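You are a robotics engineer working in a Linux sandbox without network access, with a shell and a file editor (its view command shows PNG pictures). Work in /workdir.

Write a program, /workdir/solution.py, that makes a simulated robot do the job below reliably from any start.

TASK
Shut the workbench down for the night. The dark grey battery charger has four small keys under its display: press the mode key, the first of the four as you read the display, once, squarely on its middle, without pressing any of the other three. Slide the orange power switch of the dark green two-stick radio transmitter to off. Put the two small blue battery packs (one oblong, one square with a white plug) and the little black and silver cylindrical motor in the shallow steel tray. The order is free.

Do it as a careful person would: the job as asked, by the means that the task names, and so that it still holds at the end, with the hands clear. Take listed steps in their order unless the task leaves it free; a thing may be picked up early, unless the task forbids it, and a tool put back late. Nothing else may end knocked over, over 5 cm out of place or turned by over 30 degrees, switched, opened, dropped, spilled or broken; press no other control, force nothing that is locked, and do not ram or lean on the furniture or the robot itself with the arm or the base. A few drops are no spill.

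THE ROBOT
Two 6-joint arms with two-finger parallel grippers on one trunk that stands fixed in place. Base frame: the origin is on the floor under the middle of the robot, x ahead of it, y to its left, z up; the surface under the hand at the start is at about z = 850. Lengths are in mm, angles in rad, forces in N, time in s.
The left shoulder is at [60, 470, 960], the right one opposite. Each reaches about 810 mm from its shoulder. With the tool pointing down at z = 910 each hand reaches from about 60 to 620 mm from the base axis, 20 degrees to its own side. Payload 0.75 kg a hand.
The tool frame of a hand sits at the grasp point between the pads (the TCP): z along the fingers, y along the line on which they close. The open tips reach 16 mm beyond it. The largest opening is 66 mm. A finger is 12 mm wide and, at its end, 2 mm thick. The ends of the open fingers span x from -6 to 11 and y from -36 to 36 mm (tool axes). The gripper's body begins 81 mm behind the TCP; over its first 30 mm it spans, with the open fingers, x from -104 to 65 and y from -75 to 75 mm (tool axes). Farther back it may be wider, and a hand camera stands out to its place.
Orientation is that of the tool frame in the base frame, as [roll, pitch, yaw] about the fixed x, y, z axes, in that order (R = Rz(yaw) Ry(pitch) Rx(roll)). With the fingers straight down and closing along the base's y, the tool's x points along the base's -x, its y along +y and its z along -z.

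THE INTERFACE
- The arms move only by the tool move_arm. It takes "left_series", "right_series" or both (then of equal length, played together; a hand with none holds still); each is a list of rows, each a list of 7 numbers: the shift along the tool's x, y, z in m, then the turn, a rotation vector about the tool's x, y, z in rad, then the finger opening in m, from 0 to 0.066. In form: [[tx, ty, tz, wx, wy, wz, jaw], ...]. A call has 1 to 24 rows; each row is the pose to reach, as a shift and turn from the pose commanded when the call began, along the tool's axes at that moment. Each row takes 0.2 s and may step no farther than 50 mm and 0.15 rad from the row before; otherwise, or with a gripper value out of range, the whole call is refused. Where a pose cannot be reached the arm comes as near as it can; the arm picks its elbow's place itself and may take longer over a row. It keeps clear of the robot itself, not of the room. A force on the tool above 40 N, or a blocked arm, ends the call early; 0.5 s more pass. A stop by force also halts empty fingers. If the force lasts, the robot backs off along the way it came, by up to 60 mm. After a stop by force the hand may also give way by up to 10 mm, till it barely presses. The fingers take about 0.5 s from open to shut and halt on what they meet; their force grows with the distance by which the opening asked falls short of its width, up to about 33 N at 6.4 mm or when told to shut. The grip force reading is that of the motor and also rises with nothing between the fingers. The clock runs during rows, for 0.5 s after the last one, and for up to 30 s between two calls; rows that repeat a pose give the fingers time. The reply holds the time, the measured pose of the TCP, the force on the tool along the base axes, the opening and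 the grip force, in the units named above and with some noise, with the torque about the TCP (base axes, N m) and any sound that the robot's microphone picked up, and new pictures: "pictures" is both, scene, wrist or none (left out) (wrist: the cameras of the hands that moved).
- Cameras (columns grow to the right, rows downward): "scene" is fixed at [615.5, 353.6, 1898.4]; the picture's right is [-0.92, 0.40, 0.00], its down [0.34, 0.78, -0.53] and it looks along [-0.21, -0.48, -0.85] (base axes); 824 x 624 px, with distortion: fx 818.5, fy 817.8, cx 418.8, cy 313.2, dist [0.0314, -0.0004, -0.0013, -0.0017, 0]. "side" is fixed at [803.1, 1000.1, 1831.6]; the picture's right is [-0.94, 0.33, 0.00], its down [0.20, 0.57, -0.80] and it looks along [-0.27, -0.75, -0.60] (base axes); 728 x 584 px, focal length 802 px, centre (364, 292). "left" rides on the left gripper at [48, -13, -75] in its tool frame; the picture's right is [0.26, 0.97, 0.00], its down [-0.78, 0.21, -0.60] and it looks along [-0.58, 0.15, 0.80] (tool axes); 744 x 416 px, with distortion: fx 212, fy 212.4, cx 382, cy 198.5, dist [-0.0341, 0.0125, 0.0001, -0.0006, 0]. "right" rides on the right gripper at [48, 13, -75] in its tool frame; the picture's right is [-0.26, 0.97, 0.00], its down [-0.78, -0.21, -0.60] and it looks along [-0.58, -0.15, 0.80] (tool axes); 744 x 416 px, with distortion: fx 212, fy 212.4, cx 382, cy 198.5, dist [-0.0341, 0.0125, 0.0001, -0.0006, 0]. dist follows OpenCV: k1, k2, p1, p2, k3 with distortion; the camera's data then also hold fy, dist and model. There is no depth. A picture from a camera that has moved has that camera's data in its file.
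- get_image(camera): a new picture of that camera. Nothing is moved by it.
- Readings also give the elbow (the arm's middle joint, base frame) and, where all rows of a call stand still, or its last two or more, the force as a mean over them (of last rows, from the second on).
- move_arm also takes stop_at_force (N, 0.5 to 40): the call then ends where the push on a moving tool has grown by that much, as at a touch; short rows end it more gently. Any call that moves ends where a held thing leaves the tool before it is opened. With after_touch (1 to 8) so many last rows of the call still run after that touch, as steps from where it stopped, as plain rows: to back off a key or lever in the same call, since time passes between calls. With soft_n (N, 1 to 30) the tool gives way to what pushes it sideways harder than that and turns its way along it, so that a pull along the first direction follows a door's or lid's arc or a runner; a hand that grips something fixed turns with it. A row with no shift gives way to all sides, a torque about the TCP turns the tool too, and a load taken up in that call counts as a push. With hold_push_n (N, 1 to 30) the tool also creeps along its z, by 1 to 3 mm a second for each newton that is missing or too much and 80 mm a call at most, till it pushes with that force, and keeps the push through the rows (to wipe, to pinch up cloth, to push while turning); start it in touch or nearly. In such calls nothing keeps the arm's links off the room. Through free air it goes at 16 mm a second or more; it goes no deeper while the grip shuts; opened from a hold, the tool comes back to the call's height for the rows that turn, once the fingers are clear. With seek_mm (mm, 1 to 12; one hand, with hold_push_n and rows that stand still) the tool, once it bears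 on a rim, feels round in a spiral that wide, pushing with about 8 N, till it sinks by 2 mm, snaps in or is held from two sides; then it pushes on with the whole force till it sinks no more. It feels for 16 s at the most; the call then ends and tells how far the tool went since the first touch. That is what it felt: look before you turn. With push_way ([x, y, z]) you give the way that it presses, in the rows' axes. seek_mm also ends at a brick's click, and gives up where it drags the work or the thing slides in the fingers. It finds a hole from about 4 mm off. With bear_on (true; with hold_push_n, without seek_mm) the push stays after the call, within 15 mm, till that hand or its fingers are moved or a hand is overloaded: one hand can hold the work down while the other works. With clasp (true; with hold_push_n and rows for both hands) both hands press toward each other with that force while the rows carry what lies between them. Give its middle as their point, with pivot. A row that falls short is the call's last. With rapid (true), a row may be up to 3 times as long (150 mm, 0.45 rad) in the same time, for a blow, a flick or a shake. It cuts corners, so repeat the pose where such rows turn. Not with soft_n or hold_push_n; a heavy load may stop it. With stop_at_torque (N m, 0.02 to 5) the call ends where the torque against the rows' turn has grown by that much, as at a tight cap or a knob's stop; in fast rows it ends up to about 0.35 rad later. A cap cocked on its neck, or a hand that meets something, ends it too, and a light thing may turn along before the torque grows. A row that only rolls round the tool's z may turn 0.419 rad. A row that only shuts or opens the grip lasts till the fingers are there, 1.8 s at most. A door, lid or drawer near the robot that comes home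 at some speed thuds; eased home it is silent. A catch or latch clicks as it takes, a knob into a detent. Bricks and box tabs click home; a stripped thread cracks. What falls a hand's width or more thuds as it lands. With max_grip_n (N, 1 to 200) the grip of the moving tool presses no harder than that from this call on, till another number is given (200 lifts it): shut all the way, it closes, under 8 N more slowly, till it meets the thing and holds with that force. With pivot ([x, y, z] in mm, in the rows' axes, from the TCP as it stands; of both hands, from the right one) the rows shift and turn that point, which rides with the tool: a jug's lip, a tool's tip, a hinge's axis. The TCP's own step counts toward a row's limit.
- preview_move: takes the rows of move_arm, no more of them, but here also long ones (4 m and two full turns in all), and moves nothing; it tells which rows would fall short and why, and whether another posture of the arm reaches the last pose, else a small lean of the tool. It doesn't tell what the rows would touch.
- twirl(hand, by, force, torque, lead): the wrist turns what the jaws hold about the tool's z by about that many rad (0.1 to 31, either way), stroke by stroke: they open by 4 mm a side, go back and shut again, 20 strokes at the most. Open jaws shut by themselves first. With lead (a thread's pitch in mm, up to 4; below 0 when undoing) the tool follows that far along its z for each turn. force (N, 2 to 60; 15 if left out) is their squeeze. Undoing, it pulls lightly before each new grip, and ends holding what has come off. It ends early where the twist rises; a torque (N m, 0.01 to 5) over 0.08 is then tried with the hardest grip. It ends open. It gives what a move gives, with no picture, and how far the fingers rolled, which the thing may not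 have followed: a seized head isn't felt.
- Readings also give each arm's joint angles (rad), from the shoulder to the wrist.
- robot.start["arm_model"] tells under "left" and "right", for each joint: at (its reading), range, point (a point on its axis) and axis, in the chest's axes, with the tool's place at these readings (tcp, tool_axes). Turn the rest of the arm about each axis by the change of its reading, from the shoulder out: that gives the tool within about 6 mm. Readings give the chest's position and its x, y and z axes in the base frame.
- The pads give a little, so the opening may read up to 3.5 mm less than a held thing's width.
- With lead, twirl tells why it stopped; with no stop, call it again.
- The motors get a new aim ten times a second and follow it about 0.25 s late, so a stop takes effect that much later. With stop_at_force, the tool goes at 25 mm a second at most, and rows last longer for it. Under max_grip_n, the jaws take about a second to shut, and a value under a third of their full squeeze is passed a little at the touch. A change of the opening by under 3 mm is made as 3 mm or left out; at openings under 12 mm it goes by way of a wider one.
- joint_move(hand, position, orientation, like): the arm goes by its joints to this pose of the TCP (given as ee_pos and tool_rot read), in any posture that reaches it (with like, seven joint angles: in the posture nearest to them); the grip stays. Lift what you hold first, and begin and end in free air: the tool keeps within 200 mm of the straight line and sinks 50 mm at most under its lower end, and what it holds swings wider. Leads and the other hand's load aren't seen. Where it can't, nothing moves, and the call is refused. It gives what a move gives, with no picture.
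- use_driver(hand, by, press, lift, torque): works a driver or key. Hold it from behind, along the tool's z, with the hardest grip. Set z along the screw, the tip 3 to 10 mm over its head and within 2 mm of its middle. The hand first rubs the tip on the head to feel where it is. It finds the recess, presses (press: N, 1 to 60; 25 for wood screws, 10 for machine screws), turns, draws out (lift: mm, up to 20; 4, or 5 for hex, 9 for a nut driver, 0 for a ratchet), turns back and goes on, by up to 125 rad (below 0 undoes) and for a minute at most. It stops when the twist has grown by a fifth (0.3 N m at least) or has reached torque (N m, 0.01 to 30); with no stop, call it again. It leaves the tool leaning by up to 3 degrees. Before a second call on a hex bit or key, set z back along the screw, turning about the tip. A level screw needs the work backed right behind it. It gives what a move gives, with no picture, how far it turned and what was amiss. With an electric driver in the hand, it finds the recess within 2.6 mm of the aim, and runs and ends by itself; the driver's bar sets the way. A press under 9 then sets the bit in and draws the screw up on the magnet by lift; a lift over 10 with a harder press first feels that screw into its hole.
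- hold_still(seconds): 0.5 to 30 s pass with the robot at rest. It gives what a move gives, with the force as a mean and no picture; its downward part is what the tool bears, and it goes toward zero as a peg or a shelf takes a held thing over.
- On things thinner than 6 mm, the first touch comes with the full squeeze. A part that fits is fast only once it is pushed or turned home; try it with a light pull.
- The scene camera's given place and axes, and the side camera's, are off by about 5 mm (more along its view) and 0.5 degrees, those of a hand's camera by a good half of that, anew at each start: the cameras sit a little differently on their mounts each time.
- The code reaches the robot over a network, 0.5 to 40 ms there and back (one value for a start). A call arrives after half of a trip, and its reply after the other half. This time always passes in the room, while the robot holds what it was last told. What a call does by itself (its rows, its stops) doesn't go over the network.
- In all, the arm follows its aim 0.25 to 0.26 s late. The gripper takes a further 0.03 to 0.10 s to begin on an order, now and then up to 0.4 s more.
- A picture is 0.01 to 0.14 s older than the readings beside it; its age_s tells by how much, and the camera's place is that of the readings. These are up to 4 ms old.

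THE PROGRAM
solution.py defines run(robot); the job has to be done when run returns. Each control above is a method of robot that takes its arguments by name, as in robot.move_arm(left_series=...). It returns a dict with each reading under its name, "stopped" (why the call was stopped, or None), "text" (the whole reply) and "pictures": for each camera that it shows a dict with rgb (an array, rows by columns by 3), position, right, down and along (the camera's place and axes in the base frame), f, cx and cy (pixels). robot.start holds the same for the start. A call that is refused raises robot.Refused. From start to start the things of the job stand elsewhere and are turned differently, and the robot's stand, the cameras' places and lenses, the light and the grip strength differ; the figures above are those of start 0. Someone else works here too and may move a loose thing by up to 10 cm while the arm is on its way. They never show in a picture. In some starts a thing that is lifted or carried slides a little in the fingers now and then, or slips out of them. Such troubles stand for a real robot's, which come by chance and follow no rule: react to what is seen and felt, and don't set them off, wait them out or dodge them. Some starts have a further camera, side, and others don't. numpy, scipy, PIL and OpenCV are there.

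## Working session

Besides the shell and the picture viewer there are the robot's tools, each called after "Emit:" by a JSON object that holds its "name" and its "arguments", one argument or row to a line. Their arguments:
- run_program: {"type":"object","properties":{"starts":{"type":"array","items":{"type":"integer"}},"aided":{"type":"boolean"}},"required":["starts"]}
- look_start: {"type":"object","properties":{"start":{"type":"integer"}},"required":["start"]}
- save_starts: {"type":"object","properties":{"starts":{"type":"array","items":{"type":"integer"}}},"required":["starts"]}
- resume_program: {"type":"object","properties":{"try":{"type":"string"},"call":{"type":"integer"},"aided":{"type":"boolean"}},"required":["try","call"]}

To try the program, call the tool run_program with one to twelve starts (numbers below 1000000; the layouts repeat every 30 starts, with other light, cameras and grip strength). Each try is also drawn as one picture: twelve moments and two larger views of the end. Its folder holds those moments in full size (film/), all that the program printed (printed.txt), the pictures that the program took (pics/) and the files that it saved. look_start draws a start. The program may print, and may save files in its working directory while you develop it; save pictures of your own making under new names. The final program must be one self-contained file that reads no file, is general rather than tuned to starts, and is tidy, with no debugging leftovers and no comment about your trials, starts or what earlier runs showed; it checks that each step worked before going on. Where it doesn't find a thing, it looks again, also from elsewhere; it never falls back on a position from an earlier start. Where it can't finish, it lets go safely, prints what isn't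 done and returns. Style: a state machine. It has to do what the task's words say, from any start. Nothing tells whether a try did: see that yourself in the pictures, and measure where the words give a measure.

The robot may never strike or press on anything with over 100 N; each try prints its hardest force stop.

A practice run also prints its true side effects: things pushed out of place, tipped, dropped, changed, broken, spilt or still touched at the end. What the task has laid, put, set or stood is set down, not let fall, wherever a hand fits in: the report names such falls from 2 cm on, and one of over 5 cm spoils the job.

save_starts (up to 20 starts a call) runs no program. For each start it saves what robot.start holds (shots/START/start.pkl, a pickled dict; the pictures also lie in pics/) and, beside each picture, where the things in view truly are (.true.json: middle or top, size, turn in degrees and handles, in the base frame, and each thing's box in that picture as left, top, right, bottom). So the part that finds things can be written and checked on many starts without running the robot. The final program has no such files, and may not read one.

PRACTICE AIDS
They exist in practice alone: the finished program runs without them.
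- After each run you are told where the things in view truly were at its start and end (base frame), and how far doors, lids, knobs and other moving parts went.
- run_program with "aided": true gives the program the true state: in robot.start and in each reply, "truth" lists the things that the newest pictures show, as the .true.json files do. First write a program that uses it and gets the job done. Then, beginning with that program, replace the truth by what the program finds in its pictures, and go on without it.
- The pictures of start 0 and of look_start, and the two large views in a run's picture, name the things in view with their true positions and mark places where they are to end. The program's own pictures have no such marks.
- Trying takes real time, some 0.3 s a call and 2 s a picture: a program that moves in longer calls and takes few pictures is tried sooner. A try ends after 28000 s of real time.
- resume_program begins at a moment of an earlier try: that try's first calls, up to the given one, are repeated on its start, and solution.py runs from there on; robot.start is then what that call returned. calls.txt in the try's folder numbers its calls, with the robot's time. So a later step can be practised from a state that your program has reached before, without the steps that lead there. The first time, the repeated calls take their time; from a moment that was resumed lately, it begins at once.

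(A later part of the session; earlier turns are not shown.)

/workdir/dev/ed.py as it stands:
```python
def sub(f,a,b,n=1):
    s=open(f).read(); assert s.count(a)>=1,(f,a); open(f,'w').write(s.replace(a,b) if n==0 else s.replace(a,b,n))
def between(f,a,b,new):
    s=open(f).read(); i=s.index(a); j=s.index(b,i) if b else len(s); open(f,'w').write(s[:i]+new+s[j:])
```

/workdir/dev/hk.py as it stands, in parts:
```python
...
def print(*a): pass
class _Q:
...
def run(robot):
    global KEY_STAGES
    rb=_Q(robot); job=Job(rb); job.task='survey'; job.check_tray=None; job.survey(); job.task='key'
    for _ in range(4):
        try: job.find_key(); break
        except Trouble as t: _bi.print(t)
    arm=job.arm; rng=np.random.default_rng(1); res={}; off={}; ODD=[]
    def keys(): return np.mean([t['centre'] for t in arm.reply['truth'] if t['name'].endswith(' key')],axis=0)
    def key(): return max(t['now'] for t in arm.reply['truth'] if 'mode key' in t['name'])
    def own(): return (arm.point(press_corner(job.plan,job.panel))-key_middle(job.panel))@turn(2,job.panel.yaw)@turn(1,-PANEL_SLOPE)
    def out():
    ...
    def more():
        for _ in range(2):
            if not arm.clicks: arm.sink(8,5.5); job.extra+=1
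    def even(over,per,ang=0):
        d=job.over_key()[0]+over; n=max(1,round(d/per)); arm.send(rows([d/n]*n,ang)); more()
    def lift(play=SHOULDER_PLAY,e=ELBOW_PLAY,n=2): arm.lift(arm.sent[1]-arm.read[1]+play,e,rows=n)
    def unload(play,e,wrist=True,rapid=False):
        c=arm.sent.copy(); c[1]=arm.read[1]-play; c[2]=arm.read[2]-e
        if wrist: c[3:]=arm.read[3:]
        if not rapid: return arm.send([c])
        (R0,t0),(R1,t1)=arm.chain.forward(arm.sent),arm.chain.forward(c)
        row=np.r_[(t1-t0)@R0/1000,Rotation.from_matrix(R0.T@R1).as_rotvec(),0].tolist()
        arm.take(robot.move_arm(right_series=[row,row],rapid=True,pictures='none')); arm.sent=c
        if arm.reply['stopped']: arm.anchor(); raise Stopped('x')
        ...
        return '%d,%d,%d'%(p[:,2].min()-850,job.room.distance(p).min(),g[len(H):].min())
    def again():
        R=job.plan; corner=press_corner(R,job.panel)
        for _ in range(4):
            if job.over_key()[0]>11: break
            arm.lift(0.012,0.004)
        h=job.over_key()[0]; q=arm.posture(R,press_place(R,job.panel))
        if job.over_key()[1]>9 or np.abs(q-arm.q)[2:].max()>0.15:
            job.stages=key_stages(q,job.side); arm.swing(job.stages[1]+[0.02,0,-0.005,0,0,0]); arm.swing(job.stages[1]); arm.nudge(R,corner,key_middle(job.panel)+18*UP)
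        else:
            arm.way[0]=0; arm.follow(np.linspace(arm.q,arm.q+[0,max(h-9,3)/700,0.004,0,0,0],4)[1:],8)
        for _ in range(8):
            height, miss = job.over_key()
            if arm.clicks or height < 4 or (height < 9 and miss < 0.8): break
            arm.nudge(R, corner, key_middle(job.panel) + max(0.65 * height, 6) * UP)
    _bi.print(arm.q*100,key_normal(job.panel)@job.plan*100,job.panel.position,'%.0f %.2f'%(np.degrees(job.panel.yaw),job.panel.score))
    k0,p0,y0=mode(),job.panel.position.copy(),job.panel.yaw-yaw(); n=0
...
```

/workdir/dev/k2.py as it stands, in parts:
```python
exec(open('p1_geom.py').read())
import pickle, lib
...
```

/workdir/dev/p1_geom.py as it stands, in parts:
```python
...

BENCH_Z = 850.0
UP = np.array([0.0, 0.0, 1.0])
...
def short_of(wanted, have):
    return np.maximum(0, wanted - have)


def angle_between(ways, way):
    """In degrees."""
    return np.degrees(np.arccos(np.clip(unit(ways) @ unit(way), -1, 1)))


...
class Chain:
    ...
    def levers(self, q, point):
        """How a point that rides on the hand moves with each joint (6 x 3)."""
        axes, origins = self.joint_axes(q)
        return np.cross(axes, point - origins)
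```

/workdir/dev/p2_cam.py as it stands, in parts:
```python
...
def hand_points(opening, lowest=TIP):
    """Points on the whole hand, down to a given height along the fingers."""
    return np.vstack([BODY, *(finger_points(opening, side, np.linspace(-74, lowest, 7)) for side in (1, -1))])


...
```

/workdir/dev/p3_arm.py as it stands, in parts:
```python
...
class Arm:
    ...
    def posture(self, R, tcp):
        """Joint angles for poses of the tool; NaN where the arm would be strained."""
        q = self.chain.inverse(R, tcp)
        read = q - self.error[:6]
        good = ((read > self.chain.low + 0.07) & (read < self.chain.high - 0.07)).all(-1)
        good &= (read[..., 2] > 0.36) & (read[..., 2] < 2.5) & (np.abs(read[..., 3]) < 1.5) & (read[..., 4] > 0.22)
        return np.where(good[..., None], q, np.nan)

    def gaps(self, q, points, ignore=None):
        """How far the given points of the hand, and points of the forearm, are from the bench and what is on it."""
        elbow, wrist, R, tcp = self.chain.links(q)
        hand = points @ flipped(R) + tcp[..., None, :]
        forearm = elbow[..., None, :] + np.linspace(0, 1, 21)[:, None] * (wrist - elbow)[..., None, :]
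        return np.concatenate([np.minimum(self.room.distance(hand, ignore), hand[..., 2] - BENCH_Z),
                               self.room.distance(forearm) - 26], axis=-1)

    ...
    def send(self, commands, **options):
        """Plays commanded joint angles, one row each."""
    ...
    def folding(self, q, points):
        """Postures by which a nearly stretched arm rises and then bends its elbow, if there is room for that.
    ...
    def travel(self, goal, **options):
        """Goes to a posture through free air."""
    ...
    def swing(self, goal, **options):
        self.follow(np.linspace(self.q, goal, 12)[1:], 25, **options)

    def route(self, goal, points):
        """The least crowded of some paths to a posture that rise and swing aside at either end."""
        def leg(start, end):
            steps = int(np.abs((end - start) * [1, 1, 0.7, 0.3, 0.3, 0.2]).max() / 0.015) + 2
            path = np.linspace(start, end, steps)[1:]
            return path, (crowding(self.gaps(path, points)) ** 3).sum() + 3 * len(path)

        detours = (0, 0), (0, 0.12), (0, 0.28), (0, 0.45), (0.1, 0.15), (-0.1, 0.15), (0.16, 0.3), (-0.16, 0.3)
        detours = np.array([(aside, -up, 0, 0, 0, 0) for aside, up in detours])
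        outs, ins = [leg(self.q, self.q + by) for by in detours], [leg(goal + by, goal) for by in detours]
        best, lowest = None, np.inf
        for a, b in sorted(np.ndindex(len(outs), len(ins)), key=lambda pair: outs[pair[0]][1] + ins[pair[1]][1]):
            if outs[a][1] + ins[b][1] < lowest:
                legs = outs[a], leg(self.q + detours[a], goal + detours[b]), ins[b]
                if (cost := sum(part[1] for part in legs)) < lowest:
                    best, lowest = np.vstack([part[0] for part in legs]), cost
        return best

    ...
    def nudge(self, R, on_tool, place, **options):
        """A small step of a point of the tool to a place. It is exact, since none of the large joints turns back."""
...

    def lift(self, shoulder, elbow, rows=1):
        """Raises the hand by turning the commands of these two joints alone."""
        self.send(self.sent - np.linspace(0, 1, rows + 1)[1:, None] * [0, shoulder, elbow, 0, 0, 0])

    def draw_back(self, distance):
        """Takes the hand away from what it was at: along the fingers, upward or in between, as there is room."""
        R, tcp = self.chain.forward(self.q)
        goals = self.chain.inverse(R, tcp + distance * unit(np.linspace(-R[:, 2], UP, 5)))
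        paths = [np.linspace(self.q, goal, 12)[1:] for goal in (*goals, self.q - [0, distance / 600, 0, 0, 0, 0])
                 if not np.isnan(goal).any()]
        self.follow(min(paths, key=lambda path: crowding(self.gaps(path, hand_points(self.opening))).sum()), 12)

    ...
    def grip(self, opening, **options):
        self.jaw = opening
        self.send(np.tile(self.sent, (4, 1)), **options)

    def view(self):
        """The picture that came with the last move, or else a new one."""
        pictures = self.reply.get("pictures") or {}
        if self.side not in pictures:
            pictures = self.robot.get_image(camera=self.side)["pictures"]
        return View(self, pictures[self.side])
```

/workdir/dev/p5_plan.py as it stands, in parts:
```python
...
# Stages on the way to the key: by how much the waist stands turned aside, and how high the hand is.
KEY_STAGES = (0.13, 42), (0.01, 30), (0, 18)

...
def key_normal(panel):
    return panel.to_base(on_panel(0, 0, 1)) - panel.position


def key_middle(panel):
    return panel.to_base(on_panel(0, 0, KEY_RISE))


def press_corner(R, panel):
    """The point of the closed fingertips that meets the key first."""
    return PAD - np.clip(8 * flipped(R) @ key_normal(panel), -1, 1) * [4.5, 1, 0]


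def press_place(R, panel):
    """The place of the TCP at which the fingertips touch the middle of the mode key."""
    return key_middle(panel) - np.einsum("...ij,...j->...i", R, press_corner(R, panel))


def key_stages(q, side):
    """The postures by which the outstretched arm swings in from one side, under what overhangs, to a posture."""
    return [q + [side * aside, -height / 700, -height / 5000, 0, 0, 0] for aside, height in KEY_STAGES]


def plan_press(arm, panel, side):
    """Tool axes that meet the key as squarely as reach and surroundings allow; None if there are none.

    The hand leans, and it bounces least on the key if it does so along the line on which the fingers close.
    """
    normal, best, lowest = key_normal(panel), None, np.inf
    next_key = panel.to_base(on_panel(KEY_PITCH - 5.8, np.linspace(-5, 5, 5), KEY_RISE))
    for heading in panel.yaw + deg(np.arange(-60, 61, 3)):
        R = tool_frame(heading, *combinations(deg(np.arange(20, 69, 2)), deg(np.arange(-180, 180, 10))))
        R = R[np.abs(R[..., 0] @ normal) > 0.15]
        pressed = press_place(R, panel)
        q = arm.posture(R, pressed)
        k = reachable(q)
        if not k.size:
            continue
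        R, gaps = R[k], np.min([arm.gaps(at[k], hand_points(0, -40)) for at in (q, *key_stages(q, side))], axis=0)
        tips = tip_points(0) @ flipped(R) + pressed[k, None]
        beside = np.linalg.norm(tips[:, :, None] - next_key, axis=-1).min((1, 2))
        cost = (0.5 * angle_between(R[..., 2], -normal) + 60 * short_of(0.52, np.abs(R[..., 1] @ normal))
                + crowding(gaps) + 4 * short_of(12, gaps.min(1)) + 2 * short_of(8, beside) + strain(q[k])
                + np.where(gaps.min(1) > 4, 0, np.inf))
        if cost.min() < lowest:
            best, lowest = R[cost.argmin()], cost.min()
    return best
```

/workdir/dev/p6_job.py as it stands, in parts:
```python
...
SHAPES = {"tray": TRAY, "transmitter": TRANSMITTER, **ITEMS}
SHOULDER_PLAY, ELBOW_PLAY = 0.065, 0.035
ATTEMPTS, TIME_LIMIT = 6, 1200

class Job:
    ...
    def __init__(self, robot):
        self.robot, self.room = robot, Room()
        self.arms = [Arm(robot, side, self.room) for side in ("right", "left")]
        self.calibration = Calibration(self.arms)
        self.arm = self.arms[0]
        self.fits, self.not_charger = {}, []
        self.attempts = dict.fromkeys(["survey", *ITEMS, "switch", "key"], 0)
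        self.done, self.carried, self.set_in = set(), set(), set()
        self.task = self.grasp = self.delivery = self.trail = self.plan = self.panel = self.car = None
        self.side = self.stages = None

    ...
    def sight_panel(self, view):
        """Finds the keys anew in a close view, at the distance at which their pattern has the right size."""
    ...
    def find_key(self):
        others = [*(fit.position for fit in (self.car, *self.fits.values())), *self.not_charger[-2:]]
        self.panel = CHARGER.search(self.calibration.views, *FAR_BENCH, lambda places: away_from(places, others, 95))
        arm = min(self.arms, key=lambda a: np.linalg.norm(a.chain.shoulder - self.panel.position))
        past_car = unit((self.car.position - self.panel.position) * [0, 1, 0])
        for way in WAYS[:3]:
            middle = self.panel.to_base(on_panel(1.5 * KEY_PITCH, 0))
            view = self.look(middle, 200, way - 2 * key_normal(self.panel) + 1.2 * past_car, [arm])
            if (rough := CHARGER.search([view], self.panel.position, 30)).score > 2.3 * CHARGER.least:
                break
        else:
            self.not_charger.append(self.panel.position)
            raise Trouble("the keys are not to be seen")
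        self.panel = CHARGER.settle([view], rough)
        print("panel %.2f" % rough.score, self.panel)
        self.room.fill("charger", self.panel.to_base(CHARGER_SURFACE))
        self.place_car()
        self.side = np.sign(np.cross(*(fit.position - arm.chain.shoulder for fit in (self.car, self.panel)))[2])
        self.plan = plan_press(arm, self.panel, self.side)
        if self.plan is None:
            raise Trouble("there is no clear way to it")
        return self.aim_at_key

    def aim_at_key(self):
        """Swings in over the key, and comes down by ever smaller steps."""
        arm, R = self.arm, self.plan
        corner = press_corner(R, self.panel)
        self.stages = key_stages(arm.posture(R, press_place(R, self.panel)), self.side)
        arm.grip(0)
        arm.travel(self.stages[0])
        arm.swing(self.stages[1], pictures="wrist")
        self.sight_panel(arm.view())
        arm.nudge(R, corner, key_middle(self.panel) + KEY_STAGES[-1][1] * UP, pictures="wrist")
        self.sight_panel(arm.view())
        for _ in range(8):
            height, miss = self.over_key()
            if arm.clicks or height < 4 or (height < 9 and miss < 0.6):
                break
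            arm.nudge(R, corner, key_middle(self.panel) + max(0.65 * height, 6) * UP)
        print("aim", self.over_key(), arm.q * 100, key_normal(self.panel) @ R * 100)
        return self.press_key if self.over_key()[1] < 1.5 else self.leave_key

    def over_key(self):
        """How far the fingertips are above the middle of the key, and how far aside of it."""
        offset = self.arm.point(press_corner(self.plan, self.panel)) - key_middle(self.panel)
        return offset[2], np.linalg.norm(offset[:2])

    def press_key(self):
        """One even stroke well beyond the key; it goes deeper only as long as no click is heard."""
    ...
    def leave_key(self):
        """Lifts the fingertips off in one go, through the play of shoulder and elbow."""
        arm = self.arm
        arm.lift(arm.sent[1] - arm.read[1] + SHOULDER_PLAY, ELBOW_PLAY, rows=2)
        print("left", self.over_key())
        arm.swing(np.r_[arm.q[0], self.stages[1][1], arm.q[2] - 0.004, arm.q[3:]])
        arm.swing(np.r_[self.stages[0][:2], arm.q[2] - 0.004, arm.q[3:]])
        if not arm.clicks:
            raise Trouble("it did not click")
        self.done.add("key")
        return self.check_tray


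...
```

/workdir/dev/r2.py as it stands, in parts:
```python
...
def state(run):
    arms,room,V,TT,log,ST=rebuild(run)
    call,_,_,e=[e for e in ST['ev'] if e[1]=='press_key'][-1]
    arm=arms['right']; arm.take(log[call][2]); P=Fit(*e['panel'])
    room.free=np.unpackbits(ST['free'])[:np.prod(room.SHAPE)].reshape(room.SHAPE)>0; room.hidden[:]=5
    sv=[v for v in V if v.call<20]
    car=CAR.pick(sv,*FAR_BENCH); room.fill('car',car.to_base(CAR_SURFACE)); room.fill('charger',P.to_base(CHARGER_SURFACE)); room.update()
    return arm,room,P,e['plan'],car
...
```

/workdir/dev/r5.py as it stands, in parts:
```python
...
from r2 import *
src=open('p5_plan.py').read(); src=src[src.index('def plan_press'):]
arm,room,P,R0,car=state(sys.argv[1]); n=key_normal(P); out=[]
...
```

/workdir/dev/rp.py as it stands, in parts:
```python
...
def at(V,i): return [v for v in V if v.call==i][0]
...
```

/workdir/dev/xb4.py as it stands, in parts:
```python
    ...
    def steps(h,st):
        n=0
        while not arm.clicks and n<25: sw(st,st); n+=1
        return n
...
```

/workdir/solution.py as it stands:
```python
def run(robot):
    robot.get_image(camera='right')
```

View /workdir/dev/out/z.png

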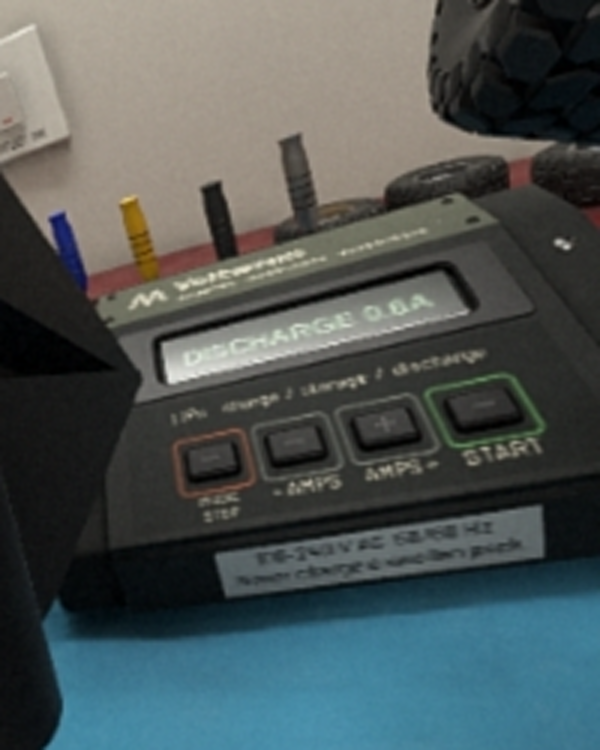

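```bash
cd /workdir/dev; cat > e1.py <<'E'
from ed import *
sub('p5_plan.py','(0.13, 42), (0.01, 30), (0, 18)','(0.13, 38), (0.01, 26), (0, 17)')
sub('p5_plan.py','-height / 700, -height / 5000','-height / 940, -height / 2000')
sub('p5_plan.py','def plan_press(arm, panel, side):','def plan_press(arm, panel, side, floor):')
sub('p5_plan.py','''        R, gaps = R[k], np.min([arm.gaps(at[k], hand_points(0, -40)) for at in (q, *key_stages(q, side))], axis=0)
''','''        R, stages = R[k], (q[k], *key_stages(q[k], side))
        gaps = np.min([arm.gaps(stage, hand_points(0, -40), floor=floor) for stage in stages], axis=0)
''')
sub('p5_plan.py','np.where(gaps.min(1) > 4, 0, np.inf)','np.where(gaps.min(1) > 2, 0, np.inf)')
sub('p3_arm.py','def gaps(self, q, points, ignore=None):','def gaps(self, q, points, ignore=None, floor=BENCH_Z):')
sub('p3_arm.py','hand[..., 2] - BENCH_Z),','hand[..., 2] - floor),')
sub('p3_arm.py','''    def route(self''','''    def ease(self, goal, way, **options):
        """A swing in which shoulder and elbow both turn down (way 1) or both up (-1), if only a little."""
        goal = goal.copy()
        goal[1:3] += way * short_of(0.004, way * (goal - self.q)[1:3])
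        self.swing(goal, **options)

    def route(self''')
between('p3_arm.py','    def lift(self','    def draw_back','''    def unload(self):
        """Ends a downward push in one row: the shoulder rises through its play, and the other joints stop pushing."""
        self.send([np.r_[self.sent[0], self.read[1:] - [0.075, 0.012, 0, 0, 0]]])

''')
sub('p6_job.py','SHOULDER_PLAY, ELBOW_PLAY = 0.065, 0.035\n','')
sub('p6_job.py','plan_press(arm, self.panel, self.side)','plan_press(arm, self.panel, self.side, MAT_Z + 3 * self.attempts["key"])')
sub('p1_geom.py','BENCH_Z = 850.0','BENCH_Z, MAT_Z = 850.0, 855.0')
between('p6_job.py','    def aim_at_key','    def over_key','''    def aim_at_key(self):
        """Swings in over the key, and comes down by ever smaller steps."""
        arm = self.arm
        self.stages = key_stages(arm.posture(self.plan, press_place(self.plan, self.panel)), self.side)
        arm.grip(0)
        arm.travel(self.stages[0])
        arm.ease(self.stages[1], 1, pictures="wrist")
        self.sight_panel(arm.view())
        self.near_key(KEY_STAGES[-1][1], pictures="wrist")
        self.sight_panel(arm.view())
        for _ in range(8):
            height, miss = self.over_key()
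            if arm.clicks or height < 4 or (height < 9 and miss < 0.7):
                break
            self.near_key(max(0.65 * height, 6))
        print("aim", self.over_key(), arm.q * 100, key_normal(self.panel) @ self.plan * 100, arm.gaps(arm.q, hand_points(0, -40)).min())
        return self.press_key if self.over_key()[1] < 1.5 else self.leave_key

    def near_key(self, height, **options):
        """Brings the fingertips to a height over the key, on the arc on which the shoulder lowers them to it."""
        start = key_middle(self.panel) + 6 * UP
        arc = self.arm.chain.levers(self.arm.q, start)[1]
        self.arm.nudge(self.plan, press_corner(self.plan, self.panel), start + (height - 6) * arc / arc[2], **options)

''')
between('p6_job.py','        """Lifts the fingertips off','        if not arm.clicks:\n            raise','''        arm = self.arm
        arm.unload()
        print("left", self.over_key())
        arm.ease(np.r_[arm.q[0], self.stages[1][1:3], arm.q[3:]], -1)
        arm.ease(self.stages[0], -1)
''')
s=open('hk.py').read()
i=s.index('    def again():'); j=s.index("    _bi.print(arm.q*100")
s=s[:i]+'''    def again():
        R=job.plan; q=arm.posture(R,press_place(R,job.panel))
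        arm.swing(q+[0.012,-21/940,-21/2000,0,0,0]); arm.ease(q+[0.003,-11/940,-11/2000,0,0,0],1)
        for _ in range(8):
            height, miss = job.over_key()
            if arm.clicks or height < 4 or (height < 9 and miss < 0.7): break
            job.near_key(max(0.65 * height, 6))
'''+s[j:]
s=s.replace("def lift(play=SHOULDER_PLAY,e=ELBOW_PLAY,n=2): arm.lift(arm.sent[1]-arm.read[1]+play,e,rows=n)","lift=arm.unload").replace("job.task='key'","job.task='key'; job.attempts['key']=1")
open('hk.py','w').write(s)
E
python e1.py; cat > t1.py <<'E'
from r2 import *
for run in sys.argv[1:]:
    arm,room,P,R0,car=state(run); n=key_normal(P); P.position[2]=882.5; side=1
    for fl in (858,861):
        R=plan_press(arm,P,side,fl)
        if R is None: print(run,fl,None); continue
        q=arm.posture(R,press_place(R,P)); H=hand_points(0,-40); S=key_stages(q,side)
        print(run,fl,(q*100).round(),(n@R*100).round(),'low %.0f'%((H@R.T+press_place(R,P))[:,2].min()-850),[round(arm.gaps(x,H,floor=0).min()) for x in (q,*S[::-1])],len(arm.folding(S[0],hand_points(0))),'cam %.0f'%angle_between(R@(PAD-arm.seat),-n))
E
python t1.py 050_start23 050_start24 050_start29 051_start27 040_start22
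```

```text
050_start23 858 [ 30. -27.  43. -77.  54. -83.] [ 21. -54. -81.] low 18 [11, 11, 10, 59] 3 cam 42
050_start23 861 [ 30. -27.  43. -77.  54. -83.] [ 21. -54. -81.] low 18 [11, 11, 10, 59] 3 cam 42
050_start24 858 [ 46. -30.  47. -94.  78. -36.] [ 18. -55. -81.] low 24 [20, 15, 20, 69] 3 cam 44
050_start24 861 [ 46. -30.  47. -94.  78. -36.] [ 18. -55. -81.] low 24 [20, 15, 20, 69] 3 cam 44
050_start29 858 [ 51. -24.  37. -93.  76. -58.] [ 23. -54. -81.] low 18 [11, 10, 12, 60] 3 cam 41
050_start29 861 [ 51. -24.  37. -93.  76. -58.] [ 23. -54. -81.] low 18 [11, 10, 12, 60] 3 cam 41
051_start27 858 [ 40. -39.  62. -96.  78. -29.] [ 34. -59. -73.] low 28 [23, 19, 22, 74] 3 cam 44
051_start27 861 [ 39. -38.  58. -88.  80. -36.] [ 34. -57. -75.] low 32 [21, 18, 18, 73] 3 cam 42
040_start22 858 [ 52. -28.  44. -96.  72. -55.] [ 23. -54. -81.] low 18 [12, 10, 10, 59] 3 cam 40
040_start22 861 [ 50. -32.  52. -96.  65. -56.] [ 21. -54. -81.] low 18 [8, 7, 9, 55] 3 cam 41
```

```bash
cd /workdir/dev; ls; cat mk; cat hk.sh; wc -l p*.py tail.py
```

```text
base2.py
c1.py
e1.py
ed.py
ev.py
ex3.py
gap.py
hk.py
hk.sh
k1.py
k2.py
k3.py
lib.py
m1.py
m2.py
m3.py
m4.py
m5.py
m6.py
m7.py
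mk
mkx.py
model.py
n1.py
n10.py
n2.py
n3.py
n4.py
n5.py
n6.py
n7.py
n8.py
n9.py
o1.py
o2.py
o3.py
o4.py
o5.py
o6.py
o7.py
o8.py
old
out
p1_geom.py
p2_cam.py
p3_arm.py
p4_find.py
p5_plan.py
p6_job.py
q1.py
q10.py
q11.py
q12.py
q13.py
q14.py
q15.py
q16.py
q17.py
q18.py
q2.py
q3.py
q4.py
q5.py
q6.py
q7.py
q8.py
q9.py
r1.py
r2.py
r3.py
r4.py
r5.py
r6.py
reg.py
rp.py
s1.py
s2.py
s3.py
s4.py
sheet.py
t1.py
t2.py
t4.py
t5.py
t6.py
tail.py
var.sh
x1.py
xb1.py
xb2.py
xb3.py
xb4.py
xb5.py
xb7.py
xb8.py
#!/bin/sh
cd /workdir/dev; cat p[1-6]_*.py tail.py > ../solution.py; python -c "import ast;ast.parse(open('/workdir/solution.py').read())"
#!/bin/sh
python - "$1" <<'P'
import sys,glob
s=''.join(open(f).read() for f in sorted(glob.glob('p[1-6]_*.py')))
open('../solution.py','w').write(s+open('hk.py').read().replace('#V',''.join('    '+l+'\n' for l in sys.argv[1].split('\n'))))
P
  140 p1_geom.py
  314 p2_cam.py
  275 p3_arm.py
  239 p4_find.py
  215 p5_plan.py
  412 p6_job.py
   37 tail.py
 1632 total
```

```bash
cd /workdir/dev; cat p1_*.py p2_*.py
```

```text
"""Shuts the workbench down: packs and motor into the tray, transmitter off, charger mode key pressed.

Lengths are in mm and angles in rad, in the base frame. The arms are soft and their readings are some degrees
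off, so the program first calibrates them on the bench top's mottling and then works from the hand cameras.
"""
from dataclasses import dataclass
from functools import lru_cache

import cv2
import numpy as np
from scipy import ndimage
from scipy.optimize import least_squares, lsq_linear
from scipy.spatial.transform import Rotation

BENCH_Z, MAT_Z = 850.0, 855.0
UP = np.array([0.0, 0.0, 1.0])
OPEN = 66.0
TIP = 16.0
deg = np.radians


class Trouble(Exception):
    """A step did not work out."""


# ---------------------------------------------------------------------------------------------- geometry

def turn(axis, angle):
    """Rotation matrices about x, y or z (axis 0, 1, 2), for any array of angles."""
    angle = np.asarray(angle, float)
    a, b = (axis + 1) % 3, (axis + 2) % 3
    R = np.zeros(angle.shape + (3, 3))
    R[..., axis, axis] = 1
    R[..., a, a] = R[..., b, b] = np.cos(angle)
    R[..., b, a], R[..., a, b] = np.sin(angle), -np.sin(angle)
    return R


def flipped(R):
    return np.swapaxes(R, -1, -2)


def unit(v):
    return v / np.linalg.norm(v, axis=-1, keepdims=True)


def wrap(angle, period=2 * np.pi):
    return (angle + period / 2) % period - period / 2


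def short_of(wanted, have):
    return np.maximum(0, wanted - have)


def angle_between(ways, way):
    """In degrees."""
    return np.degrees(np.arccos(np.clip(unit(ways) @ unit(way), -1, 1)))


def away_from(places, others, distance):
    """Which places are farther than a distance from all the others, as seen from above."""
    return np.all([np.ones(places.shape[:-1]), *(np.linalg.norm((places - other)[..., :2], axis=-1) > distance
                                                 for other in others)], axis=0)


def squared_up(axes):
    """The rotation matrix whose columns are nearest to the three given axes."""
    u, _, vt = np.linalg.svd(np.array(axes, float).T)
    return u @ vt


def combinations(*values):
    return [v.ravel() for v in np.meshgrid(*values, indexing="ij")]


def tool_frame(heading, lean, roll):
    """Tool axes that lean from straight down toward a heading, and are then rolled about the fingers."""
    return turn(2, heading) @ turn(1, np.pi - np.asarray(lean)) @ turn(2, roll)


def block(middle, size):
    """The corners of a box."""
    return np.array(middle, float) + np.stack(combinations(*[[-s / 2, s / 2] for s in size]), 1)


def box_surface(middle, size, pitch):
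    grid = np.stack(combinations(*[np.linspace(-s / 2, s / 2, int(s / pitch) + 2) for s in size]), 1)
    return grid[np.isclose(np.abs(grid), np.array(size) / 2).any(1)] + middle


class Chain:
    """Kinematics of one arm: waist, shoulder, elbow and a roll-pitch-roll wrist, zero when stretched along x."""

    def __init__(self, model, chest):
        used = [0, 1, 3, 4, 5, 6]
        points = np.array(model["point"])[used] + chest
        tcp = np.array(model["tcp"]) + chest
        self.shoulder = points[1]
        self.upper, self.fore, self.hand = np.linalg.norm(np.diff([*points[[1, 2, 4]], tcp], axis=0), axis=1)
        angles = self.inverse(squared_up(model["tool_axes"]), tcp)
        sense = np.sign((self.joint_axes(angles)[0] * np.array(model["axis"])[used]).sum(1))
        ends = angles + sense * (np.array(model["range"])[used].T - np.array(model["at"])[used])
        self.low, self.high = ends.min(0), ends.max(0)

    def links(self, q):
        """Elbow, wrist, tool axes and TCP."""
        upper = turn(2, q[..., 0]) @ turn(1, q[..., 1])
        fore = upper @ turn(1, q[..., 2])
        R = fore @ turn(0, q[..., 3]) @ turn(1, q[..., 4]) @ turn(0, q[..., 5]) @ turn(1, np.pi / 2)
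        elbow = self.shoulder + self.upper * upper[..., 0]
        wrist = elbow + self.fore * fore[..., 0]
        return elbow, wrist, R, wrist + self.hand * R[..., 2]

    def forward(self, q):
        return self.links(q)[2:]

    def inverse(self, R, tcp):
        """Joint angles with the elbow up; NaN where the pose is out of reach."""
        d = tcp - self.hand * R[..., 2] - self.shoulder
        cosine = ((d ** 2).sum(-1) - self.upper ** 2 - self.fore ** 2) / (2 * self.upper * self.fore)
        bend = np.arccos(np.where(np.abs(cosine) <= 1, cosine, np.nan))
        waist = np.arctan2(d[..., 1], d[..., 0])
        pitch = (-np.arctan2(d[..., 2], np.hypot(d[..., 0], d[..., 1]))
                 - np.arctan2(self.fore * np.sin(bend), self.upper + self.fore * np.cos(bend)))
        M = flipped(turn(2, waist) @ turn(1, pitch + bend)) @ R @ turn(1, -np.pi / 2)
        return np.stack([waist, pitch, bend, np.arctan2(M[..., 1, 0], -M[..., 2, 0]),
                         np.arccos(np.clip(M[..., 0, 0], -1, 1)), np.arctan2(M[..., 0, 1], M[..., 0, 2])], -1)

    def joint_axes(self, q):
        """Each joint's axis, and a point on it."""
        elbow, wrist, R, _ = self.links(q)
        side = turn(2, q[0])[:, 1]
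        across = (turn(2, q[0]) @ turn(1, q[1] + q[2]) @ turn(0, q[3]))[:, 1]
        axes = np.array([UP, side, side, unit(wrist - elbow), across, R[:, 2]])
        return axes, np.array([self.shoulder, self.shoulder, elbow, wrist, wrist, wrist])

    def levers(self, q, point):
        """How a point that rides on the hand moves with each joint (6 x 3)."""
        axes, origins = self.joint_axes(q)
        return np.cross(axes, point - origins)


# ---------------------------------------------------------------------------------------------- the hand

# Height along the tool's z, least and greatest x, and thickness of a finger.
FINGER_SECTIONS = np.array([(16, -2.5, 8.5, 1.5), (0, -8, 12, 8), (-25, -18, 18, 17), (-40, -27, 29, 27),
                            (-55, -27, 29, 27), (-74, -19, 19, 27)], float)
# Middle and size of the boxes that hold the gripper's body.
BODY_BOXES = [((0, 0, -90), (38, 150, 18)), ((0, 0, -97), (66, 110, 4)), ((-3, 0, -117), (52, 48, 40)),
              ((-78, 0, -120), (52, 44, 42)), ((-42, 0, -127), (30, 22, 20)), ((0, 0, -176), (40, 52, 80)),
              ((54, 0, -82), (20, 46, 20))]
BODY = np.vstack([box_surface(*box, pitch=20) for box in BODY_BOXES])
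PAD = np.array([3, 0, TIP])


def finger_points(opening, side, z=np.linspace(-74, TIP, 13)):
    """Points on one finger's outline in tool axes."""
    back, front, thick = (np.interp(-z, -FINGER_SECTIONS[:, 0], FINGER_SECTIONS[:, k]) for k in (1, 2, 3))
    return np.vstack([np.c_[back + a * (front - back), side * (opening / 2 + b * thick), z]
                      for a in (0, 0.5, 1) for b in (0, 1)])


def hand_points(opening, lowest=TIP):
    """Points on the whole hand, down to a given height along the fingers."""
    return np.vstack([BODY, *(finger_points(opening, side, np.linspace(-74, lowest, 7)) for side in (1, -1))])


def tip_points(opening):
    return np.vstack([finger_points(opening, side, np.linspace(-20, TIP, 7)) for side in (1, -1)])


# ---------------------------------------------------------------------------------------------- pictures

def grown(mask, radius):
    kernel = cv2.getStructuringElement(cv2.MORPH_ELLIPSE, (2 * abs(radius) + 1,) * 2)
    return (cv2.dilate if radius > 0 else cv2.erode)(mask.astype(np.uint8), kernel) > 0


def blur(image, sigma):
    return cv2.GaussianBlur(np.asarray(image, np.float32), (0, 0), sigma)


def sample(image, pixels):
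    """Image values at a two-dimensional array of pixel places; zero outside the image."""
    return cv2.remap(np.asarray(image, np.float32), pixels.astype(np.float32), None, cv2.INTER_LINEAR)


class View:
    """A hand camera's picture with its colour classes, placed by the arm's present calibration."""

    def __init__(self, arm, picture):
        self.arm, self.angles = arm, arm.read
        self.rgb = np.asarray(picture["rgb"])
        self.focal = np.array([picture["f"], picture.get("fy", picture["f"])])
        self.middle = np.array([picture["cx"], picture["cy"]])
        self.distortion = np.array(picture.get("dist", np.zeros(5)), float)
        self.place()
        self.clear = ~grown(self.own_hand(arm.opening), 3)
        red, green, warm, cool = self.colours()
        self.bench = (warm > 0.27) & (warm < 1.15) & (np.abs(cool + 0.02) < 0.16) & (red > 3.4)
        self.mat = (warm < -0.25) & (cool > 0) & (cool < -0.55 * warm) & (green > 4.1)

    def colours(self):
        """The logarithms of red and green, and by how much those of red and of blue exceed that of green."""
        red, green, blue = np.log(blur(self.rgb, 0.7) + 4).transpose(2, 0, 1)
        return red, green, red - green, blue - green

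    @lru_cache(maxsize=16)
    def cues(self):
        """Pictures that are about 0.5 where a certain kind of surface shows, and less elsewhere."""
        red, green, warm, cool = self.colours()
        bright = np.maximum(red, green)
        around = np.log(cv2.medianBlur(self.rgb, 15) + np.float32(4))
        on_grey = grown((np.ptp(around, axis=2) < 0.22) & (around[..., 1] < 4.95), -1)
        tint = (warm - around[..., 0] + around[..., 1]) * on_grey
        colour = blur(self.rgb[..., 0], 0.7) - blur(self.rgb[..., 1], 0.7)
        usual = np.subtract(*cv2.medianBlur(self.rgb, 61).astype(np.float32).transpose(2, 0, 1)[:2])
        faded = np.clip(1.3 - 1.5 * np.abs(colour) / np.maximum(np.abs(usual), 35), 0, 1)
        cues = {"ground": (self.bench | self.mat) - 0.5,
                "blue": ((cool > 0.3) & (cool > -0.9 * warm)) - 0.5,
                "steel": ((np.abs(cool) < 0.3) & (np.abs(warm) < 0.27)) - 0.5,
                "metal": faded * (np.abs(cool) < 0.3) * np.where(bright < 5.1, 1, 0.5) - 0.5,
                "red": np.clip(2 * warm, 0, 1) - 0.5,
                "orange": ((warm > 0.45) & (cool < -0.2) & (red > 4.6)) - 0.5,
                "pale": np.clip(np.minimum(red, green) - 4.55, -0.5, 0.5),
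                "grey": on_grey - 0.5,
                "print": np.clip(bright - around[..., :2].max(2), -0.1, 0.6) * on_grey,
                "red print": np.clip(4 * tint, -0.3, 0.6),
                "green print": np.clip(-4 * tint, -0.3, 0.6)}
        return {name: cue.astype(np.float16) for name, cue in cues.items()}

    def place(self):
        self.axes, self.position = self.arm.camera_pose(self.angles, self.arm.error)

    def own_hand(self, opening):
        R, tcp = self.arm.chain.forward(self.angles + self.arm.error[:6])
        mask = np.zeros(self.rgb.shape[:2], np.uint8)
        for side in (1, -1):
            local = (finger_points(opening, side) @ R.T + tcp - self.position) @ self.axes
            outline = self.to_pixels(local[local[:, 2] > 5]).clip(-3000, 3000)
            cv2.fillConvexPoly(mask, cv2.convexHull(outline.astype(np.int32)), 1)
        return mask

    def to_pixels(self, local):
        x, y = local[..., 0] / local[..., 2], local[..., 1] / local[..., 2]
        k1, k2, p1, p2, k3 = self.distortion
        r2 = x * x + y * y
        gain = 1 + r2 * (k1 + r2 * (k2 + r2 * k3))
        return np.stack([x * gain + 2 * p1 * x * y + p2 * (r2 + 2 * x * x),
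                         y * gain + 2 * p2 * x * y + p1 * (r2 + 2 * y * y)], -1) * self.focal + self.middle

    def project(self, points):
        """Pixel places of points; those far outside the field of view fall off the picture."""
        local = (points - self.position) @ self.axes
        outside = np.hypot(local[..., 0], local[..., 1]) > 2.4 * local[..., 2]
        local[outside] = UP
        pixels = self.to_pixels(local)
        pixels[outside] = -50
        return pixels

    def sharpness(self, points):
        """How large level patches at these places show, compared with one right under the camera at 200 mm."""
        way = self.position - points
        return np.maximum(way[..., 2], 0) / np.linalg.norm(way, axis=-1) ** 3 * 200 ** 2

    def sees(self, points):
        """Which of a list of points are in the picture and not behind the fingers."""
        return sample(self.clear, self.project(np.atleast_2d(points))[None])[0] > 0.99


# ---------------------------------------------------------------------------------------------- calibration

class Calibration:
    """Finds each arm's joint offsets and camera seat, so that all its views of the bench's mottling agree."""

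    SPREAD = np.r_[deg([1.2, 0.4, 0.4, 3, 3, 3, 0.3, 0.3, 0.3]), 2.5, 2.5, 2.5]
    CELL, PATCH, PLENTY = 1.5, 14, 60
    PLANE = np.stack([*np.meshgrid(np.arange(200, 640, CELL), np.arange(-680, 680, CELL))], -1)
    PLANE = np.concatenate([PLANE, np.full_like(PLANE[..., :1], BENCH_Z)], -1)

    def __init__(self, arms):
        self.arms, self.views, self.textures, self.pairs = arms, [], [], []

    def add(self, view, search):
        """Takes in a new view, unless there are plenty."""
        if len(self.views) >= self.PLENTY:
            return
        self.views.append(view)
        self.textures.append(self.texture(view))
        if self.tie(len(self.views) - 1, search):
            self.solve()
            self.textures[-1] = self.texture(view)
            if search > 10:
                self.textures = [self.texture(v) for v in self.views]

    def polish(self):
        """Matches all views afresh, now that they nearly agree; tells the mean mismatch in rad."""
        self.textures = [self.texture(v) for v in self.views]
        self.pairs = []
        for index in range(len(self.views)):
            self.tie(index, 6)
        return self.solve() if self.pairs else np.inf

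    def texture(self, view):
        """The mottling as seen from above, evened out in contrast, and where it is known."""
        height = view.position[2] - BENCH_Z
        pixels = view.project(self.PLANE)
        known = sample(grown(view.bench & view.clear, -3), pixels) > 0.99
        known &= np.linalg.norm(self.PLANE - view.position, axis=-1) < 2.6 * height
        linear = view.rgb.astype(np.float32) ** 2.2
        pigment = np.log(np.maximum(linear[..., 0] - linear[..., 1], 50))
        flat = sample(blur(pigment, max(0.8, 130 / height)), pixels)

        def mean(image, sigma):
            return blur(image * known, sigma) / np.maximum(blur(known, sigma), 1e-3)

        detail = (mean(flat, 1) - mean(flat, 4)) * known
        return detail / (np.sqrt(mean(detail ** 2, 6)) + 2e-3), known

    def tie(self, index, search):
        known = self.textures[index][1]
        overlap = [(known & other[1]).sum() for other in self.textures[:index]]
        ties = 0
        for other in np.argsort(overlap)[::-1][:4]:
            found = self.match(self.textures[index], self.textures[other], search)
            if len(found):
                found = found[np.linspace(0, len(found) - 1, min(len(found), 30)).astype(int)]
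                rays = [unit((self.PLANE[0, 0] + np.c_[cells * self.CELL, np.zeros(len(cells))] - view.position)
                             @ view.axes) for cells, view in ((found[:, :2], self.views[index]),
                                                              (found[:, 2:], self.views[other]))]
                self.pairs.append((np.tile([index, other], (len(found), 1)), np.stack(rays, 1)))
                ties += len(found)
        return ties

    def match(self, first, second, search):
        """Cells of the first texture and the places where they show in the second."""
        half, size = self.PATCH, 2 * self.PATCH + 1
        share = [cv2.blur(known.astype(np.float32), (size, size)) for _, known in (first, second)]
        spots = np.argwhere(((share[0] > 0.8) & (share[1] > 0.6))[half:-half:12, half:-half:12]) * 12 + half
        padded, found = np.pad(second[0], search), []
        for r, c in spots[::len(spots) // 150 + 1]:
            score = cv2.matchTemplate(padded[r - half:r + half + 1 + 2 * search, c - half:c + half + 1 + 2 * search],
                                      first[0][r - half:r + half + 1, c - half:c + half + 1], cv2.TM_CCORR) / size ** 2
            _, best, _, (i, j) = cv2.minMaxLoc(score)
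            if best > 0.35 and 0 < min(i, j) and max(i, j) < 2 * search:
                di, dj = (0.5 * (a - b) / min(a - 2 * best + b, -1e-6)
                          for a, b in (score[j, [i - 1, i + 1]], score[[j - 1, j + 1], i]))
                found.append((c, r, c + i + di - search, r + j + dj - search))
        found = np.array(found).reshape(-1, 4)
        if len(found) >= 10:
            _, agree = cv2.findHomography(found[:, :2], found[:, 2:], cv2.RANSAC, 1.0)
            if agree is not None and agree.sum() >= max(10, 0.25 * len(found)):
                return found[agree.ravel() > 0]
        return found[:0]

    def solve(self):
        which, rays = (np.concatenate(part) for part in zip(*self.pairs))
        angles = np.array([view.angles for view in self.views])
        owned = [np.array([view.arm is arm for view in self.views]) for arm in self.arms]

        def mismatch(scaled):
            axes, position = np.zeros((len(angles), 3, 3)), np.zeros((len(angles), 3))
            for arm, own, error in zip(self.arms, owned, scaled.reshape(len(self.arms), -1) * self.SPREAD):
                axes[own], position[own] = arm.camera_pose(angles[own], error)
            way, origin = np.einsum("nkij,nkj->nki", axes[which], rays), position[which]
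            reach = (BENCH_Z - origin[..., 2]) / np.minimum(way[..., 2], -0.05)
            hit = origin + way * reach[..., None]
            return (hit[:, 0, :2] - hit[:, 1, :2]) / reach.mean(1, keepdims=True)

        def residual(scaled):
            miss = mismatch(scaled).ravel() / 0.003
            return np.r_[miss / (1 + miss ** 2) ** 0.25, scaled]

        fit = least_squares(residual, np.ravel([arm.error / self.SPREAD for arm in self.arms]),
                            method="lm", ftol=1e-4, diff_step=None)
        for arm, error in zip(self.arms, fit.x.reshape(len(self.arms), -1) * self.SPREAD):
            arm.error = error
        for view in self.views:
            view.place()
        return np.median(np.linalg.norm(mismatch(fit.x), axis=1))


# ---------------------------------------------------------------------------------------------- free space

class Room:
    """What stands on the bench: the space through which no view has seen the bare bench or the mat."""

    CELL, CEILING = 5.0, BENCH_Z + 215
    CORNER = np.array([252.5, -647.5, BENCH_Z + 7.5])
    SHAPE = (124, 240, 42)

    def __init__(self):
        self.cells = (np.indices(self.SHAPE).transpose(1, 2, 3, 0) * self.CELL + self.CORNER).astype(np.float32)
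        self.free = np.zeros(self.SHAPE, bool)
        self.hidden = np.zeros(self.SHAPE, np.uint8)
        self.solid = self.field = None
        self.things, self.fixtures = {}, {}

    def carve(self, view):
        ground = grown(grown(view.bench | view.mat, -2), 1)
        left = ~self.free
        u, v = np.rint(view.project(self.cells[left])).astype(int).T
        inside = (u >= 0) & (u < ground.shape[1]) & (v >= 0) & (v < ground.shape[0])
        u, v = u * inside, v * inside
        seen = inside & view.clear[v, u]
        self.free[left] = seen & ground[v, u]
        self.hidden[left] += seen

    def note(self, name, fit, boxes):
        """Puts a recognised thing's own boxes in the place of its rough hull."""
        self.things[name] = fit, np.array(boxes, float)
        low, high = (extreme(np.vstack([block(*box) for box in boxes]), axis=0) for extreme in (np.min, np.max))
        top = high[2] + (high - low)[:2].min()
        own = fit.to_own(self.cells)
        self.free |= ((own > low - 12) & (own < np.r_[high[:2], top] + 12)).all(-1)

    def fill(self, name, points):
        """Puts a large thing's own surface in the place of its hull, which spreads the more the higher it reaches."""
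        filled = np.zeros(self.SHAPE, bool)
        filled[tuple(np.rint((points - self.CORNER) / self.CELL).astype(int).clip(0, np.array(self.SHAPE) - 1).T)] = 1
        aside = ndimage.distance_transform_edt(~filled.any(2))[..., None] * self.CELL
        shadow = aside < 8 + 1.5 * short_of(self.cells[0, 0, :, 2], BENCH_Z + 35)
        self.fixtures[name] = ndimage.binary_fill_holes(filled), shadow

    def update(self):
        hull = ~self.free & (self.hidden >= 3) & ~np.any([shadow for _, shadow in self.fixtures.values()], axis=0)
        near_edge = ndimage.median_filter(self.free[..., 0].argmax(0), 61)
        hull[np.arange(self.SHAPE[0])[:, None] <= near_edge + 1] = False  # no bench shows behind the space before it
        if "car" in self.fixtures:
            for level in range(1, self.SHAPE[2]):  # nothing else on the bench overhangs much
                hull[..., level] &= grown(hull[..., level - 1], level % 2)
        self.solid = np.any([hull, *(filled for filled, _ in self.fixtures.values())], axis=0)
        depth = np.where(self.solid, 0.5 - ndimage.distance_transform_cdt(self.solid),
                         ndimage.distance_transform_edt(~self.solid) - 0.5)
        self.field = depth.astype(np.float32) * self.CELL

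    def distance(self, points, ignore=None):
        """How far points are from the nearest thing; before the first look, from the height the hands start at."""
        if self.field is None:
            return points[..., 2] - self.CEILING
        flat = points.reshape(-1, 3)
        index = (flat - self.CORNER) / self.CELL
        inside = np.clip(index, 0, np.array(self.SHAPE) - 1)
        gap = ndimage.map_coordinates(self.field, inside.T, order=1)
        beyond = np.linalg.norm(index - inside, axis=-1) * self.CELL
        gap = np.where(beyond > 0, np.hypot(np.maximum(gap, 0), beyond), gap)
        low = np.flatnonzero(flat[:, 2] < BENCH_Z + 110)
        for name, (fit, boxes) in self.things.items():
            if name != ignore:
                near = low[np.abs(flat[low, :2] - fit.position[:2]).max(1, initial=0) < boxes[:, 1].max() / 2 + 70]
                out = np.abs(fit.to_own(flat[near])[:, None] - boxes[:, 0]) - boxes[:, 1] / 2
                signed = np.linalg.norm(np.maximum(out, 0), axis=-1) + np.minimum(out.max(-1), 0)
                gap[near] = np.minimum(gap[near], signed.min(1))
        return gap.reshape(points.shape[:-1])
```

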